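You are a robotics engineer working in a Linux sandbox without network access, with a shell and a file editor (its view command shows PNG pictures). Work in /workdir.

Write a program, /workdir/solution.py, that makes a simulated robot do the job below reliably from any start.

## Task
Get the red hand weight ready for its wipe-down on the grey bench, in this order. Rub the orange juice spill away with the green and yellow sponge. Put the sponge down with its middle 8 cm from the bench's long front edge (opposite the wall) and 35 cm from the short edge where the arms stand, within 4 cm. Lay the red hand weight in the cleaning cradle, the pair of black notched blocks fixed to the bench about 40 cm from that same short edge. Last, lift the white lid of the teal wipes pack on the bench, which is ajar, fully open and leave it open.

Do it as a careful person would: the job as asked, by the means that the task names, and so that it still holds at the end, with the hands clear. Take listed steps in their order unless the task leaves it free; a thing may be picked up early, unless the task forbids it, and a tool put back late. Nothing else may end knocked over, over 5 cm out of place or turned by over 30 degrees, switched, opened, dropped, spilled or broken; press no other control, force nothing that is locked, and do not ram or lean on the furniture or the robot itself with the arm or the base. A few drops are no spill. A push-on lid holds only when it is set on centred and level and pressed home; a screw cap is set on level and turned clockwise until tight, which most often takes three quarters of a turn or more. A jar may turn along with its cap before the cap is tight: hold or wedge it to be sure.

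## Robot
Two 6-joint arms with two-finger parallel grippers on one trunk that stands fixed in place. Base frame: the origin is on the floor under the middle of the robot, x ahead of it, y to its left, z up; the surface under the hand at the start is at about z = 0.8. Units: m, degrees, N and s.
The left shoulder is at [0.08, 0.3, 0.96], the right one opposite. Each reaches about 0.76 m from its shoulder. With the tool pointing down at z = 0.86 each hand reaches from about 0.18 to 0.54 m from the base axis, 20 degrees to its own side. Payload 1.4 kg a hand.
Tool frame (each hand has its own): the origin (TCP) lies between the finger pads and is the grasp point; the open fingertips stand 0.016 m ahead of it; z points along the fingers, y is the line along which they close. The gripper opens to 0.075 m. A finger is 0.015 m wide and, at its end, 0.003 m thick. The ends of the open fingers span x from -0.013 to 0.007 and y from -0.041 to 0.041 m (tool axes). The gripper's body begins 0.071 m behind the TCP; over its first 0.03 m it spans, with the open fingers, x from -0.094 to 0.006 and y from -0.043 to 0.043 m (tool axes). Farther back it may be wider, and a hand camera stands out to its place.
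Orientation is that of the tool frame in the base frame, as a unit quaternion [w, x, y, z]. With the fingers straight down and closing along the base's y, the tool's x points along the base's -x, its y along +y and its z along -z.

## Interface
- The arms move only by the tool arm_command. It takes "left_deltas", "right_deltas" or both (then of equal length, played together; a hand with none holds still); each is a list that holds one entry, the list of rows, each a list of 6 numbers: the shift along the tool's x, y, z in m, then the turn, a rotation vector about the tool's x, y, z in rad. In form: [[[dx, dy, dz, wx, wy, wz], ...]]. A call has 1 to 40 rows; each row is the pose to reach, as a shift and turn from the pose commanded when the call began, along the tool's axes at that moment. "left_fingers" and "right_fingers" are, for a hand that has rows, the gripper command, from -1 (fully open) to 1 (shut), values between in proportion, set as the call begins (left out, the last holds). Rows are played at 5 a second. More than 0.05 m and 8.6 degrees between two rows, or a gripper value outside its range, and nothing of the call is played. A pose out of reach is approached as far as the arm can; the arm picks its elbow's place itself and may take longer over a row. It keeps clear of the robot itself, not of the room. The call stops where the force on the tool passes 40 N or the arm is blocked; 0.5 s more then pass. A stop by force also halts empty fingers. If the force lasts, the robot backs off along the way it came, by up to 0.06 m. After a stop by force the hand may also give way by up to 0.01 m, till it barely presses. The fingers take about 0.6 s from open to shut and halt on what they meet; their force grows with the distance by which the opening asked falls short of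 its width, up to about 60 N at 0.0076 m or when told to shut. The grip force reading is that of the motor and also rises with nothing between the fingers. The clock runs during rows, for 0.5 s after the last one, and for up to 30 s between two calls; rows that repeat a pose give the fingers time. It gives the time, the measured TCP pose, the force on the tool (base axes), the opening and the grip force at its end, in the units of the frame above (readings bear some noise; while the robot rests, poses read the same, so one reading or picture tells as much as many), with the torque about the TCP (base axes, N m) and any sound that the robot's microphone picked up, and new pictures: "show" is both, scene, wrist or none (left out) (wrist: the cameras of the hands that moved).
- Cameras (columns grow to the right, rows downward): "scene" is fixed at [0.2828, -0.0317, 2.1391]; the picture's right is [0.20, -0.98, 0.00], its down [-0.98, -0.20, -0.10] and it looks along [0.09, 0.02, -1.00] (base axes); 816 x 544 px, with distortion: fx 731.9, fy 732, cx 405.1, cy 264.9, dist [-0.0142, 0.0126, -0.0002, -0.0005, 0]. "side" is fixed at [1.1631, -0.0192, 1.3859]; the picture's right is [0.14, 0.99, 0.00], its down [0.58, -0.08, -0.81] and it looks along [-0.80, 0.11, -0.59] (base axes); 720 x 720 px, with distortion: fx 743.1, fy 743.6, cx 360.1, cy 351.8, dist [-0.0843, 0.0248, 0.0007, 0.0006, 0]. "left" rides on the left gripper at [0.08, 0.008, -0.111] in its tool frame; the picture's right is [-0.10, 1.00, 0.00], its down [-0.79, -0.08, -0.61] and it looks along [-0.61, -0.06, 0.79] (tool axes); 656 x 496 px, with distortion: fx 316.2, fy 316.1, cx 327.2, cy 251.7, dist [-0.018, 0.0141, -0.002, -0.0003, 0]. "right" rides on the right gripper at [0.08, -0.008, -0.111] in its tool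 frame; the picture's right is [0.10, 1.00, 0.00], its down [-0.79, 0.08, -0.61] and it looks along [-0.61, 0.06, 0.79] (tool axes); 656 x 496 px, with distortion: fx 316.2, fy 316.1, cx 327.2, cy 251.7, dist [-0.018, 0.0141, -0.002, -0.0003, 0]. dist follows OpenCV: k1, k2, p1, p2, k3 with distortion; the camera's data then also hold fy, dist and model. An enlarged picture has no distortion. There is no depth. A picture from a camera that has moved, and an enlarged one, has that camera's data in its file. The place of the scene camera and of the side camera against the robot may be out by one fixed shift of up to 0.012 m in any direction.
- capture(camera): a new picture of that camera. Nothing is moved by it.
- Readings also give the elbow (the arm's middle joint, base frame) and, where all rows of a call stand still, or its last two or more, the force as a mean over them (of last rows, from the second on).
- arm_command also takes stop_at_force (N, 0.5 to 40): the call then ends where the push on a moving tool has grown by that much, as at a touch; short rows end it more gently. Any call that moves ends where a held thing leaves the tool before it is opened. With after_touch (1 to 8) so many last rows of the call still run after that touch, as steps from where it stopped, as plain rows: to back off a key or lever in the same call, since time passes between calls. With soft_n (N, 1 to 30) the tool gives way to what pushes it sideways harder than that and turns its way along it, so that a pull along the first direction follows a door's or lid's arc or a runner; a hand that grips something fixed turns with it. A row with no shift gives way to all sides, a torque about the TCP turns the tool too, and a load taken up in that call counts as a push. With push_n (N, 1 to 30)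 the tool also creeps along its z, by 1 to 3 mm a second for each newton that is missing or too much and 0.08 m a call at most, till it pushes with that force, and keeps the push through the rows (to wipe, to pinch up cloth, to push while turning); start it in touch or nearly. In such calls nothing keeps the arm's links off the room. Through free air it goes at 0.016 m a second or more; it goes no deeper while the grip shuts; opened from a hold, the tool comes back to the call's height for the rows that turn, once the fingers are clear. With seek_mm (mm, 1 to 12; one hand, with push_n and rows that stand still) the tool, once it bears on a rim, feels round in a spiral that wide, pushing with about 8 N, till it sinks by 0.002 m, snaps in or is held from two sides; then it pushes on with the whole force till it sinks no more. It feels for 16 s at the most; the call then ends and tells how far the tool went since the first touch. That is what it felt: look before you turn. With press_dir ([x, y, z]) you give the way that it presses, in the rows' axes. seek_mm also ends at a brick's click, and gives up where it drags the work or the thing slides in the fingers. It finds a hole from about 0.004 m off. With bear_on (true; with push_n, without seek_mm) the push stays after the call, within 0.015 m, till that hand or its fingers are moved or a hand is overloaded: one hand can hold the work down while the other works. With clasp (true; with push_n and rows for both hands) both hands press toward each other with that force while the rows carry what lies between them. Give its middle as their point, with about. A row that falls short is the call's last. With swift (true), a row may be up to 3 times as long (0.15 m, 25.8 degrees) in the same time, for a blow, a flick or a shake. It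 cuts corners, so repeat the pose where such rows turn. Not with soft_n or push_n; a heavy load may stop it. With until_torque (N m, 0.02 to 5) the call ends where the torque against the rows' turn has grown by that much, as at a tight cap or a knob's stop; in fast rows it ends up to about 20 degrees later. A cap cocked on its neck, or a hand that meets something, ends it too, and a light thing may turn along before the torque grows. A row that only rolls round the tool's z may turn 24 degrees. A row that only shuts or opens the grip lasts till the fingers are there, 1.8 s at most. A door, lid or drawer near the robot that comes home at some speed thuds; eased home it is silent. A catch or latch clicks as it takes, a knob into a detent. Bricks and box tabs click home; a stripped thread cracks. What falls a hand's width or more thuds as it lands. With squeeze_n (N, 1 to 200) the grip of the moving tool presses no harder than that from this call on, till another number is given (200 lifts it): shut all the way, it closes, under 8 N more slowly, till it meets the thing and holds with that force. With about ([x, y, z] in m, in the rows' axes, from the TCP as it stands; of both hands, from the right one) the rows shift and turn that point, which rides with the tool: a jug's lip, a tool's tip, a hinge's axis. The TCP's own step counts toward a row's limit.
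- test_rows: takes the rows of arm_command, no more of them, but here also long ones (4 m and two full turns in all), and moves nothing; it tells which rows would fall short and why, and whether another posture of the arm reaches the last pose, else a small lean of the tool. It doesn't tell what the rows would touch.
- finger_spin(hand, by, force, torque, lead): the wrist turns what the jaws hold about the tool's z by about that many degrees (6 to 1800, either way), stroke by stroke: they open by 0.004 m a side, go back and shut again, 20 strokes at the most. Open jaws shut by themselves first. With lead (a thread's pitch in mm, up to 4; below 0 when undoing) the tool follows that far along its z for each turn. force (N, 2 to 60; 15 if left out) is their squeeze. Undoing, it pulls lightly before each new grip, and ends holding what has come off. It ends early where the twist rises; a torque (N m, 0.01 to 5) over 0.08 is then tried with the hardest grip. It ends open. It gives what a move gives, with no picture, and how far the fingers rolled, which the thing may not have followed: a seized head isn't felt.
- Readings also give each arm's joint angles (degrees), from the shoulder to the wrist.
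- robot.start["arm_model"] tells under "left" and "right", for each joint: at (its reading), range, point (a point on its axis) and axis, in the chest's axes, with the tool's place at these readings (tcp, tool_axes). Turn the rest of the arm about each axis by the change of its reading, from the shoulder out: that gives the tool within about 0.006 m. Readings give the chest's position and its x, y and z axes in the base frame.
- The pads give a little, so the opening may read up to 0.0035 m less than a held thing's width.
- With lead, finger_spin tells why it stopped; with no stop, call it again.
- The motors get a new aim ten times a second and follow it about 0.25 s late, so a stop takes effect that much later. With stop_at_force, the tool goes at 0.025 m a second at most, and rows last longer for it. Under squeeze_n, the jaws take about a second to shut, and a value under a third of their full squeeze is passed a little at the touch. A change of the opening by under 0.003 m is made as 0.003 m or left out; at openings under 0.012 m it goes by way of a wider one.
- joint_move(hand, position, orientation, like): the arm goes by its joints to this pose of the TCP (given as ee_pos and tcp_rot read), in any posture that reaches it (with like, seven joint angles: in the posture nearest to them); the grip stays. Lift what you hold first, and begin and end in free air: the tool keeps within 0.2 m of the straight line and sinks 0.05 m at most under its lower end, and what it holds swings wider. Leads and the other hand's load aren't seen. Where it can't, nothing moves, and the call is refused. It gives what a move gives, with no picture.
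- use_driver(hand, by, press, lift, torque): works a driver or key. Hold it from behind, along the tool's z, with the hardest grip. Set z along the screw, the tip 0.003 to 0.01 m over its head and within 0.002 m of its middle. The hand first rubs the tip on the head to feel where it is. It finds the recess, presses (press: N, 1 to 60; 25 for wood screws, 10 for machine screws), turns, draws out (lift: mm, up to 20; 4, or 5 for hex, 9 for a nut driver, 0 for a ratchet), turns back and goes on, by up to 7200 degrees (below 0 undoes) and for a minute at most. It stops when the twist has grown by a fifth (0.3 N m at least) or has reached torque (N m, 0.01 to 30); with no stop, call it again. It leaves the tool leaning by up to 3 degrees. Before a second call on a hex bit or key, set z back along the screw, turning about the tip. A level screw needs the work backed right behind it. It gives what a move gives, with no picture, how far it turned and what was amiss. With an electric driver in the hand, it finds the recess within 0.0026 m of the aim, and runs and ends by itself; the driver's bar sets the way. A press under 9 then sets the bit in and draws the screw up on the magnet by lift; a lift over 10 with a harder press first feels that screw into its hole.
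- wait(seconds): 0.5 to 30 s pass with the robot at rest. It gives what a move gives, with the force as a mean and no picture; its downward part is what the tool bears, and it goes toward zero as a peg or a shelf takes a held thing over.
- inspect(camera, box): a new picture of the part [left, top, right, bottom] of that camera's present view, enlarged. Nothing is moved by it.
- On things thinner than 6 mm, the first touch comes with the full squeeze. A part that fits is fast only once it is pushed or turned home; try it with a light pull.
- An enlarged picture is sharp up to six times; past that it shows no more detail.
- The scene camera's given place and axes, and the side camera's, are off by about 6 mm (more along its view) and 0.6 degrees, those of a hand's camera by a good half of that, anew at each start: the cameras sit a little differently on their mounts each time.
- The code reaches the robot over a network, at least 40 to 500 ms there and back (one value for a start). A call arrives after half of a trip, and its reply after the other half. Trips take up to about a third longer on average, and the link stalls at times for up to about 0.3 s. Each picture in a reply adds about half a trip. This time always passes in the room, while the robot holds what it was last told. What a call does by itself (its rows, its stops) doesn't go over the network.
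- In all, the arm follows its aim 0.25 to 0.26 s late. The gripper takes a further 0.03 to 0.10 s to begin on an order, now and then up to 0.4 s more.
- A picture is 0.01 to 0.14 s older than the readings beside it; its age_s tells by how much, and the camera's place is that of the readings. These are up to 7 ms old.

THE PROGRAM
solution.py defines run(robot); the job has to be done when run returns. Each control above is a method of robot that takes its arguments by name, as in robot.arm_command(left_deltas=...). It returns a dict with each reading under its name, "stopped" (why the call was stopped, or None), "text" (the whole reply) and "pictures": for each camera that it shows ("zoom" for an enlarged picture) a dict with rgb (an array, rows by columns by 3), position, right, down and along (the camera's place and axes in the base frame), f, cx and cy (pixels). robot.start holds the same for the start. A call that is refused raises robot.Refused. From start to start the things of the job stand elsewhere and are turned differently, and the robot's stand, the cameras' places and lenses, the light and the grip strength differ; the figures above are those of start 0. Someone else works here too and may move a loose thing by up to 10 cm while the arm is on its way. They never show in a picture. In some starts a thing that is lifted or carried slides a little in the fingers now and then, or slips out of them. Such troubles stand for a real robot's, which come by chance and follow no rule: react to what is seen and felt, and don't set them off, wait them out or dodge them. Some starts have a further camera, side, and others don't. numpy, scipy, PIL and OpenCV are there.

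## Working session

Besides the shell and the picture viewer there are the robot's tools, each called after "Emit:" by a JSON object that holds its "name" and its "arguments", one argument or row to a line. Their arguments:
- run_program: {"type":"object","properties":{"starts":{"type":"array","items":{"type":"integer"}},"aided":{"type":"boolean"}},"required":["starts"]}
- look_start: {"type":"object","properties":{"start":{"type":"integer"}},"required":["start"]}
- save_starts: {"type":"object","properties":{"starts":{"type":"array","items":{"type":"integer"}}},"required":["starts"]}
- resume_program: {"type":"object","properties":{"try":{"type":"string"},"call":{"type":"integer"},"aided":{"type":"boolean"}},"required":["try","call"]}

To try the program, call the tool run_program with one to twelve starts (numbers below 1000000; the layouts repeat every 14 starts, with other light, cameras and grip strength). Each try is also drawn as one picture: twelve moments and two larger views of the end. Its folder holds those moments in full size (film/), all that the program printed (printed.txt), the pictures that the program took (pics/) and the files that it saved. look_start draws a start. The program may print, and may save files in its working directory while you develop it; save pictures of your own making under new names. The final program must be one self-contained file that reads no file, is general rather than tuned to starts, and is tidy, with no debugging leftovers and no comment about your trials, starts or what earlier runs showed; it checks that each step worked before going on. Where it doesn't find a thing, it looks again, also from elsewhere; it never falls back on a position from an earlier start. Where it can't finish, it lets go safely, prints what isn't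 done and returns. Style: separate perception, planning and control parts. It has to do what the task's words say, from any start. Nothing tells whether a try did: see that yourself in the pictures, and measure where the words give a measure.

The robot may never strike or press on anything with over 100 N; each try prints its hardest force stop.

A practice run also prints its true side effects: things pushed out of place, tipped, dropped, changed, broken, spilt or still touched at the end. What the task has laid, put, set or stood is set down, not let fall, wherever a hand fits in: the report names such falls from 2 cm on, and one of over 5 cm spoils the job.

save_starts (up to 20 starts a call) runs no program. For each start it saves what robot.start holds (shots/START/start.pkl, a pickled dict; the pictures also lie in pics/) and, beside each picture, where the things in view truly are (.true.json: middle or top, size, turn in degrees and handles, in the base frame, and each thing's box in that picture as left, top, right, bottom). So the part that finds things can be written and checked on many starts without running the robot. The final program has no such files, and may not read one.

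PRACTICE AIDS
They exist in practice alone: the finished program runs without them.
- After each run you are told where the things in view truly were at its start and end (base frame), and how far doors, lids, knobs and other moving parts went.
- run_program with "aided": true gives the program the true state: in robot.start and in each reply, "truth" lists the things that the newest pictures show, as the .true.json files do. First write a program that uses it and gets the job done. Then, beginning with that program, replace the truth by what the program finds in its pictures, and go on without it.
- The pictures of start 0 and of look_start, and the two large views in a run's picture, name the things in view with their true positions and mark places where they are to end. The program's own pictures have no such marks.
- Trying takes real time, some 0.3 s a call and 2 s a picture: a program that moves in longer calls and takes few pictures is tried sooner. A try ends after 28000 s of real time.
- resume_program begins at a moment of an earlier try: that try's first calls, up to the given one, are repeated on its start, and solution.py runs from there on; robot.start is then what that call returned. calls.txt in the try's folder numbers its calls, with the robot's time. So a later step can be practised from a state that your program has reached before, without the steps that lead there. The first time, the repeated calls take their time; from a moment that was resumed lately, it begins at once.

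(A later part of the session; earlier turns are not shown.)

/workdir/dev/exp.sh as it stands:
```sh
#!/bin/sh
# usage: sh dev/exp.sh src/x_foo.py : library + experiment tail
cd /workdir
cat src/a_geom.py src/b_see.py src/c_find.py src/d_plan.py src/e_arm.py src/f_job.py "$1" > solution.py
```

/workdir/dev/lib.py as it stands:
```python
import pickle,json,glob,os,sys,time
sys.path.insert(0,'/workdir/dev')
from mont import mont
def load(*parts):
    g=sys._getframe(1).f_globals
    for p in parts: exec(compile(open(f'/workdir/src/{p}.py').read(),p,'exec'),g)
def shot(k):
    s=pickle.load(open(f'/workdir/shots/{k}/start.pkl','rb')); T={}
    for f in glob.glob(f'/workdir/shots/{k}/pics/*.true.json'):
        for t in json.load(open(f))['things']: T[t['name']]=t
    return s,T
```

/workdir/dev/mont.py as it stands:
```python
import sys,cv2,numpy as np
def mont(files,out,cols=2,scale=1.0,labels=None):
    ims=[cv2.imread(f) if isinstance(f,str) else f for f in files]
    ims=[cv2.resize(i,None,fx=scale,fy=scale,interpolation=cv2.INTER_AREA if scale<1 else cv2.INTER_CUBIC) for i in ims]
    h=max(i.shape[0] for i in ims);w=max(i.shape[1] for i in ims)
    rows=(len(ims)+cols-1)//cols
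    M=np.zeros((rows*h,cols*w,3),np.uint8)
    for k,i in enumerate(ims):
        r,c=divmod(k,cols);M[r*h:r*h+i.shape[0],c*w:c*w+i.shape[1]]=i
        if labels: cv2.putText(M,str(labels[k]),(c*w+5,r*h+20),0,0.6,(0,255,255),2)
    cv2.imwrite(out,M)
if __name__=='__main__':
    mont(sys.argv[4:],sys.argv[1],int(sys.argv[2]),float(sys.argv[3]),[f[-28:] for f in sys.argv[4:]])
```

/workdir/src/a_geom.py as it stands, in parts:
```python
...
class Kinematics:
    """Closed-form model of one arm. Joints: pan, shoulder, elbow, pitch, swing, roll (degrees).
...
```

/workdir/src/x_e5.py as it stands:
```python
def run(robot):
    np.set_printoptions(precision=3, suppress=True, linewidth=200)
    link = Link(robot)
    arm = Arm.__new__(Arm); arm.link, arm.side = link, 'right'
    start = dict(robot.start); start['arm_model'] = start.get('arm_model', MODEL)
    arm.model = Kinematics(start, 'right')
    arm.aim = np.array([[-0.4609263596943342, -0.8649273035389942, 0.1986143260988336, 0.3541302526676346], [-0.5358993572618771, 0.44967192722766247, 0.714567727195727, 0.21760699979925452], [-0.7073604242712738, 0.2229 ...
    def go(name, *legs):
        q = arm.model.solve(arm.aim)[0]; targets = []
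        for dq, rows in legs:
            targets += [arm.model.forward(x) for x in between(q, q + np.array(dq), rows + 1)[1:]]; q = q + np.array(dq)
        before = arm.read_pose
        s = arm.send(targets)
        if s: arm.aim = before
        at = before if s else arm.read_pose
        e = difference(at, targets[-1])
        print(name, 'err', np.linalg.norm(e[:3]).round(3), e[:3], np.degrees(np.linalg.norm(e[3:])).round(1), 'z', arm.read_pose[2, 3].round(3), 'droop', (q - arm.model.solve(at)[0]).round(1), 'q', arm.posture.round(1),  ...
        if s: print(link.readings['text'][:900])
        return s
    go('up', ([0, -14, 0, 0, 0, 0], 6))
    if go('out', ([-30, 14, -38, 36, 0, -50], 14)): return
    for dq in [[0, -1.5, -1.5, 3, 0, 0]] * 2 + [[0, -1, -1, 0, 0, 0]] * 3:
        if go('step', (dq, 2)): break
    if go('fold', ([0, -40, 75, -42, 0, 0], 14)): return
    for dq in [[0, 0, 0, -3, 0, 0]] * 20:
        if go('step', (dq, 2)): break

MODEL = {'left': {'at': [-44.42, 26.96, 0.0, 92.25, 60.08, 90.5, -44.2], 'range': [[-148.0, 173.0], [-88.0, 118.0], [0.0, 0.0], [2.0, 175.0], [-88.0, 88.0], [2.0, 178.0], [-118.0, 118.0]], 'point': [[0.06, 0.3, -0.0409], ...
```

```bash
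cd /workdir; cat runs/011_start1/printed.txt | cut -c1-430 | head -30; python3 - <<'E'
import sys; sys.path.insert(0,'dev')
from lib import *
load('a_geom')
s,T=shot(1); m=Kinematics(s,'right'); print(m.straight,m.low,m.high,m.upper,m.fore,m.drop,m.tip,m.lead,m.base)
E
```

```text
up err 0.087 [0.002 0.016 0.085] 13.9 z 1.021 droop [ 0.1 -5.1 -2.5 -6.3 -1.7  0.6] q [ 56.2  34.6  60.6  38.3 -11.6   4.6] F [7.6, 10.3, -6.7] None
out err 0.065 [0.012 0.008 0.063] 12.6 z 1.066 droop [ 0.1 -5.9  2.1 -8.5 -0.5 -1.1] q [ 26.3  49.4  18.   76.5 -12.8 -43.8] F [-1.9, 0.6, -10.2] None
step err 0.058 [0.01  0.006 0.057] 11.4 z 1.088 droop [ 0.1 -6.8  4.8 -9.2 -0.2 -0.9] q [ 26.3  48.8  13.8  80.2 -13.1 -44. ] F [4.5, 1.9, -7.8] None
step err 0.064 [0.006 0.003 0.063] 11.9 z 1.095 droop [-0.  -5.7  0.6 -6.6 -0.2 -0.8] q [ 26.3  46.2  16.5  80.6 -13.1 -44. ] F [6.1, 2.8, -8.2] None
step err 0.063 [0.007 0.005 0.062] 12.3 z 1.111 droop [ 0.1 -4.6 -0.8 -6.6 -0.2 -0.7] q [ 26.2  44.1  16.9  80.7 -13.2 -44.1] F [3.8, 1.0, -6.4] None
step err 0.064 [0.009 0.005 0.064] 13.0 z 1.124 droop [-0.  -4.6 -0.6 -7.6 -0.3 -1. ] q [ 26.3  43.1  15.7  81.6 -13.  -43.9] F [4.7, 1.5, -7.7] None
step err 0.07 [0.009 0.005 0.069] 14.2 z 1.133 droop [ 0.1 -3.3 -3.9 -6.8 -0.1 -0.9] q [ 26.2  40.8  18.   80.8 -13.3 -44. ] F [2.8, 2.0, -6.3] None
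fold err 0.046 [-0.041 -0.02   0.003] 19.1 z 1.151 droop [ -0.1 -38.   65.4 -46.3  -0.5  -0.8] q [ 26.4  35.5  23.7  78.3 -12.9 -44.1] F [8.2, 3.9, 1.8] None
step err 0.041 [-0.035 -0.017  0.014] 22.1 z 1.152 droop [ -0.1 -38.1  65.7 -49.5  -0.5  -0.8] q [ 26.4  35.6  23.4  78.5 -12.9 -44.1] F [7.2, 1.9, 1.6] None
step err 0.04 [-0.029 -0.014  0.025] 25.1 z 1.152 droop [ -0.1 -38.2  65.9 -52.6  -0.5  -0.8] q [ 26.4  35.7  23.2  78.6 -12.9 -44.1] F [7.9, 2.4, 1.9] None
step err 0.044 [-0.023 -0.011  0.036] 28.0 z 1.152 droop [ -0.1 -37.6  64.5 -54.7  -0.5  -0.9] q [ 26.4  35.1  24.5  77.8 -12.8 -44. ] F [7.6, 2.0, 1.8] None
step err 0.048 [-0.009 -0.005  0.047] 32.4 z 1.152 droop [  0.  -37.5  65.9 -60.9   0.2   0.6] q [ 26.3  35.   23.2  80.9 -13.5 -45.5] F [6.6, 3.3, -4.0] None
step err 0.059 [-0.005 -0.003  0.059] 35.4 z 1.152 droop [  0.  -37.6  66.1 -64.    0.2   0.6] q [ 26.3  35.1  22.9  81.1 -13.5 -45.5] F [5.8, 2.8, -3.6] None
step err 0.067 [-0.005 -0.003  0.066] 36.8 z 1.157 droop [  0.  -37.1  65.3 -65.1   0.2   0.7] q [ 26.3  34.6  23.8  79.1 -13.5 -45.6] F [6.4, 2.8, -6.1] None
step err 0.07 [-0.008 -0.004  0.069] 37.1 z 1.166 droop [ -0.  -37.1  66.1 -66.3   0.1   0.7] q [ 26.4  34.6  22.9  77.3 -13.5 -45.6] F [5.4, 2.8, -5.3] None
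step err 0.074 [-0.01  -0.005  0.073] 37.7 z 1.175 droop [  0.  -36.1  65.  -66.7   0.1   0.6] q [ 26.3  33.6  24.1  74.7 -13.5 -45.5] F [5.6, 2.7, -5.0] None
step err 0.077 [-0.012 -0.005  0.076] 38.3 z 1.184 droop [  0.  -36.   65.6 -68.1   0.    0.7] q [ 26.3  33.5  23.5  73.1 -13.4 -45.5] F [4.8, 3.8, -4.4] None
step err 0.09 [-0.01  -0.005  0.089] 41.3 z 1.135 droop [  0.  -36.   65.6 -71.1   0.    0.7] q [ 26.3  37.7  22.   81.7 -13.5 -44.6] F [1.8, 1.1, -7.4] stopped in row 2 (right hand): the arm was blocked; the comm
clock: 170.6
left_ee_pos: [0.3011, 0.502, 1.0076]
left_tcp_rot: [0.171, -0.338, 0.923, 0.065]
left_wrist_force: [-0.5, -0.4, -0.9]
left_wrist_torque: [-0.02, 0.0, -0.03]
left_width: 0.075
left_finger_force: 0.1
left_joint angles: [-39.8, -0.5, 0.0, 98.9, 60.5, 90.4, 0.3]
left_elbow: [0.074, 0.3111, 1.224]
right_ee_pos: [0.4955, -0.0754, 1.1351]
right_tcp_rot: [0.342, -0.575, 0.741, 0.057]
right_wrist_force: [1.8, 1.1, -7.4]
13.760230713038197 [-140.          -88.           13.76023071  -88.          -88.
 -118.        ] [140. 118. 175.  88.  88. 118.] 0.2639788627901863 0.2522207961291059 0.0739586357541414 [ 4.40324319e-02 -1.22960772e-05  1.66380179e-01] 0.020000249998437525 [ 0.0601 -0.3     0.96  ]
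```

```bash
cd /workdir && python3 - <<'E'
s=open('/workdir/src/x_e5.py').read()
a=s.index("    go('up'"); b=s.index("\nMODEL")
s=s[:a]+'''    go('up', ([0, -14, 0, 0, 0, 0], 6))
    if go('out', ([-30, 6, -14, 8, 0, -50], 12)): return
    for dq in [[0, -1.5, -1.5, 0, 0, 0]] * 4 + [[0, 0, 0, -1.5, 0, 0]] * 6:
        if go('step', (dq, 1)): break
    if go('fold', ([0, -30, 55, 10, 0, 0], 14)): return
    for dq in [[0, 0, 0, -6, 0, 0]] * 2 + [[0, 0, 0, -2, 0, 0]] * 14:
        if go('step', (dq, 1)): break
'''+s[b:].replace("if s: print(link.readings['text'][:900])","")
s=s.replace("if s: print(link.readings['text'][:900])","pass")
open('/workdir/src/x_e5.py','w').write(s)
E
sh dev/exp.sh src/x_e5.py
```

```text
(no output)
```

Emit:
{"name": "resume_program", "arguments": {
  "try": "008_start1",
  "call": 81
}}

```text
start 1: the program ran to its end; ended at 170 s after 20 calls; force stops 0; side effects: red hand weight is still touched; picture: runs/012_start1/film.png
truly, at the start (base frame, m): sponge middle [0.555, 0.287, 0.816]; cleaning bench top top [0.98, -0.04, 0.8], turned 90.0 degrees; hand weight middle [0.352, 0.177, 0.826], turned 151.0 degrees; right cleaning cradle top [0.68, -0.06, 0.804], turned 90.0 degrees; bench wipes pack lid middle [0.437, -0.045, 0.873], turned to 30.0 degrees (shut 0.0, open 150.0); dial middle [0.48, -0.33, 0.848], turned to 0.3 degrees (shut 0.0, open 355.0); kitchen timer middle [0.48, -0.33, 0.817], turned -180.0 degrees; paper cup middle [0.36, -0.33, 0.856], turned 90.0 degrees; kitchen scale tare button middle [0.745, -0.214, 0.819], slid to -0.0 (shut 0.0, open 0.002); wipes pack middle [0.43, -0.045, 0.823], turned 180.0 degrees; kitchen scale middle [0.8, -0.3, 0.809], turned 180.0 degrees
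truly, at the end (base frame, m): sponge middle [0.63, 0.277, 0.816]; cleaning bench top top [0.98, -0.04, 0.8], turned 90.0 degrees; hand weight middle [0.461, -0.105, 0.958], turned 160.0 degrees; right cleaning cradle top [0.68, -0.06, 0.804], turned 90.0 degrees; bench wipes pack lid middle [0.446, -0.041, 0.874], turned to 31.6 degrees (shut 0.0, open 150.0); wet wipe middle [0.439, -0.041, 0.834], its own corners [[0.453, 0.039, 0.833], [0.417, 0.038, 0.834], [0.424, -0.122, 0.834], [0.46, -0.12, 0.833]], 40% lying open; wipes pack middle [0.439, -0.041, 0.823], turned -178.0 degrees; dial middle [0.48, -0.33, 0.848], turned to 0.3 degrees (shut 0.0, open 355.0); kitchen timer middle [0.48, -0.33, 0.817], turned -180.0 degrees; paper cup middle [0.36, -0.33, 0.856], turned 90.0 degrees; kitchen scale tare button middle [0.745, -0.214, 0.819], slid to -0.0 (shut 0.0, open 0.002); right bench drawer middle [0.577, 0.17, 0.66], slid to 0.0 (shut 0.0, open 0.36); kitchen scale middle [0.8, -0.3, 0.809], turned 180.0 degrees
truly, parts that move: bench wipes pack lid turns from 0 (shut) to 150 (open) degrees: 30 at the start, 28.6 to 31.6 on the way, 31.6 at the end; dial turns from 0 (shut) to 355 (open) degrees: 0.3 at the start, 0.3 to 0.3 on the way, 0.3 at the end; kitchen scale tare button slides from 0 (shut) to 2 (open) mm: -0 at the start, -0 to -0 on the way, -0 at the end; right bench drawer slides from 0 (shut) to 360 (open) mm: 0 at the start, 0 to 0 on the way, 0 at the end
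oop [ 0.3 -2.1 -0.2 -0.3  0.2  0.2] q [ 26.1  10.6 102.6  57.6 -13.  -43.9] F [7.8, 4.0, -8.0] None
step err 0.015 [0.005 0.004 0.014] 3.4 z 0.935 droop [ 0.3 -2.1 -0.1 -1.2  0.1  0.3] q [ 26.1  10.7 102.5  52.6 -12.9 -44. ] F [7.5, 3.7, -7.5] None
step err 0.021 [0.01  0.007 0.017] 5.0 z 0.937 droop [ 0.3 -2.2 -0.2 -2.6  0.2  0.2] q [ 26.2  10.7 102.6  48.  -12.9 -43.9] F [-0.2, -0.4, -9.2] None
step err 0.022 [0.01  0.006 0.019] 4.8 z 0.938 droop [ 0.2 -2.1 -0.6 -2.2  0.1  0.1] q [ 26.2  10.6 102.9  45.6 -12.9 -43.8] F [4.8, 2.2, -8.3] None
step err 0.026 [0.013 0.008 0.021] 5.4 z 0.939 droop [ 0.2 -2.  -0.8 -2.6  0.2  0.1] q [ 26.2  10.6 103.2  44.  -13.  -43.8] F [4.8, 2.6, -8.1] None
step err 0.028 [0.014 0.009 0.022] 6.0 z 0.941 droop [ 0.3 -2.  -0.9 -3.1 -0.1 -0.1] q [ 26.1  10.5 103.2  42.5 -12.7 -43.6] F [2.0, 0.9, -8.5] None
step err 0.031 [0.016 0.01  0.025] 6.7 z 0.942 droop [ 0.3 -2.1 -0.9 -3.7  0.  -0.1] q [ 26.1  10.6 103.2  41.  -12.8 -43.5] F [-2.0, -1.8, -10.1] None
step err 0.033 [0.018 0.01  0.026] 7.1 z 0.944 droop [ 0.1 -2.1 -0.9 -4.  -0.1 -0.2] q [ 26.3  10.6 103.3  39.4 -12.7 -43.5] F [1.0, -0.7, -9.4] None
step err 0.035 [0.019 0.01  0.028] 7.4 z 0.946 droop [ 0.1 -2.1 -0.9 -4.3  0.1 -0.2] q [ 26.3  10.7 103.3  37.7 -12.9 -43.5] F [0.8, 0.2, -9.1] None
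step err 0.038 [0.019 0.01  0.031] 7.6 z 0.948 droop [ 0.1 -2.  -1.3 -4.2 -0.  -0.3] q [ 26.3  10.6 103.7  35.6 -12.8 -43.4] F [1.2, 0.8, -9.2] None
step err 0.041 [0.022 0.011 0.033] 8.5 z 0.95 droop [ 0.  -2.  -1.3 -5.1 -0.1 -0.4] q [ 26.4  10.6 103.7  34.4 -12.7 -43.3] F [6.9, 2.3, -7.3] None
step err 0.043 [0.022 0.013 0.035] 8.9 z 0.952 droop [ 0.3 -2.1 -1.2 -5.4  0.1 -0.4] q [ 26.2  10.7 103.6  32.8 -12.8 -43.3] F [-3.9, -1.3, -10.6] None
step err 0.044 [0.022 0.013 0.036] 9.0 z 0.956 droop [ 0.2 -2.  -1.3 -5.6 -0.  -0.4] q [ 26.2  10.5 103.7  31.  -12.8 -43.3] F [-0.1, -0.7, -11.3] None
step err 0.048 [0.024 0.013 0.039] 9.8 z 0.958 droop [ 0.2 -2.1 -1.3 -6.3  0.  -0.3] q [ 26.2  10.6 103.6  29.7 -12.8 -43.4] F [0.3, -0.4, -9.1] None
step err 0.05 [0.024 0.014 0.041] 10.0 z 0.962 droop [ 0.2 -2.1 -1.3 -6.5 -0.1 -0.5] q [ 26.2  10.6 103.7  27.8 -12.7 -43.2] F [0.6, -0.3, -8.9] None
step err 0.051 [0.024 0.014 0.043] 10.4 z 0.966 droop [ 0.2 -2.1 -1.3 -6.8 -0.  -0.6] q [ 26.2  10.6 103.7  26.2 -12.8 -43.1] F [0.3, -0.3, -10.8] None
step err 0.052 [0.024 0.013 0.044] 10.6 z 0.97 droop [ 0.1 -2.1 -1.2 -7.1 -0.1 -0.7] q [ 26.3  10.6 103.6  24.4 -12.7 -43. ] F [0.9, 1.5, -8.2] None
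```

```bash
cd /workdir; cat runs/012_start1/printed.txt | cut -c1-230 | head -16
```

```text
up err 0.088 [0.002 0.016 0.086] 13.9 z 1.02 droop [ 0.1 -4.9 -3.  -5.9 -1.9  0.6] q [ 56.2  34.4  61.   37.9 -11.5   4.5] F [0.5, 0.1, -12.4] None
out err 0.079 [0.018 0.009 0.077] 14.0 z 1.054 droop [-0.1 -3.  -3.3 -7.4 -0.5 -1.2] q [ 26.4  38.5  47.4  47.4 -12.8 -43.7] F [-10.5, -3.3, -16.3] None
step err 0.104 [0.014 0.007 0.103] 17.0 z 1.012 droop [-0.1 -4.5 -4.8 -7.4 -0.5 -1.2] q [ 26.4  41.2  47.2  54.8 -13.  -43. ] F [1.5, 0.3, -8.0] stopped in row 1 (right hand): the arm was blocked; the comm
fold err 0.013 [0.002 0.003 0.012] 2.5 z 0.933 droop [ 0.3 -2.1 -0.2 -0.3  0.2  0.2] q [ 26.1  10.6 102.6  57.6 -13.  -43.9] F [7.8, 4.0, -8.0] None
step err 0.015 [0.005 0.004 0.014] 3.4 z 0.935 droop [ 0.3 -2.1 -0.1 -1.2  0.1  0.3] q [ 26.1  10.7 102.5  52.6 -12.9 -44. ] F [7.5, 3.7, -7.5] None
step err 0.021 [0.01  0.007 0.017] 5.0 z 0.937 droop [ 0.3 -2.2 -0.2 -2.6  0.2  0.2] q [ 26.2  10.7 102.6  48.  -12.9 -43.9] F [-0.2, -0.4, -9.2] None
step err 0.022 [0.01  0.006 0.019] 4.8 z 0.938 droop [ 0.2 -2.1 -0.6 -2.2  0.1  0.1] q [ 26.2  10.6 102.9  45.6 -12.9 -43.8] F [4.8, 2.2, -8.3] None
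step err 0.026 [0.013 0.008 0.021] 5.4 z 0.939 droop [ 0.2 -2.  -0.8 -2.6  0.2  0.1] q [ 26.2  10.6 103.2  44.  -13.  -43.8] F [4.8, 2.6, -8.1] None
step err 0.028 [0.014 0.009 0.022] 6.0 z 0.941 droop [ 0.3 -2.  -0.9 -3.1 -0.1 -0.1] q [ 26.1  10.5 103.2  42.5 -12.7 -43.6] F [2.0, 0.9, -8.5] None
step err 0.031 [0.016 0.01  0.025] 6.7 z 0.942 droop [ 0.3 -2.1 -0.9 -3.7  0.  -0.1] q [ 26.1  10.6 103.2  41.  -12.8 -43.5] F [-2.0, -1.8, -10.1] None
step err 0.033 [0.018 0.01  0.026] 7.1 z 0.944 droop [ 0.1 -2.1 -0.9 -4.  -0.1 -0.2] q [ 26.3  10.6 103.3  39.4 -12.7 -43.5] F [1.0, -0.7, -9.4] None
step err 0.035 [0.019 0.01  0.028] 7.4 z 0.946 droop [ 0.1 -2.1 -0.9 -4.3  0.1 -0.2] q [ 26.3  10.7 103.3  37.7 -12.9 -43.5] F [0.8, 0.2, -9.1] None
step err 0.038 [0.019 0.01  0.031] 7.6 z 0.948 droop [ 0.1 -2.  -1.3 -4.2 -0.  -0.3] q [ 26.3  10.6 103.7  35.6 -12.8 -43.4] F [1.2, 0.8, -9.2] None
step err 0.041 [0.022 0.011 0.033] 8.5 z 0.95 droop [ 0.  -2.  -1.3 -5.1 -0.1 -0.4] q [ 26.4  10.6 103.7  34.4 -12.7 -43.3] F [6.9, 2.3, -7.3] None
step err 0.043 [0.022 0.013 0.035] 8.9 z 0.952 droop [ 0.3 -2.1 -1.2 -5.4  0.1 -0.4] q [ 26.2  10.7 103.6  32.8 -12.8 -43.3] F [-3.9, -1.3, -10.6] None
step err 0.044 [0.022 0.013 0.036] 9.0 z 0.956 droop [ 0.2 -2.  -1.3 -5.6 -0.  -0.4] q [ 26.2  10.5 103.7  31.  -12.8 -43.3] F [-0.1, -0.7, -11.3] None
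```

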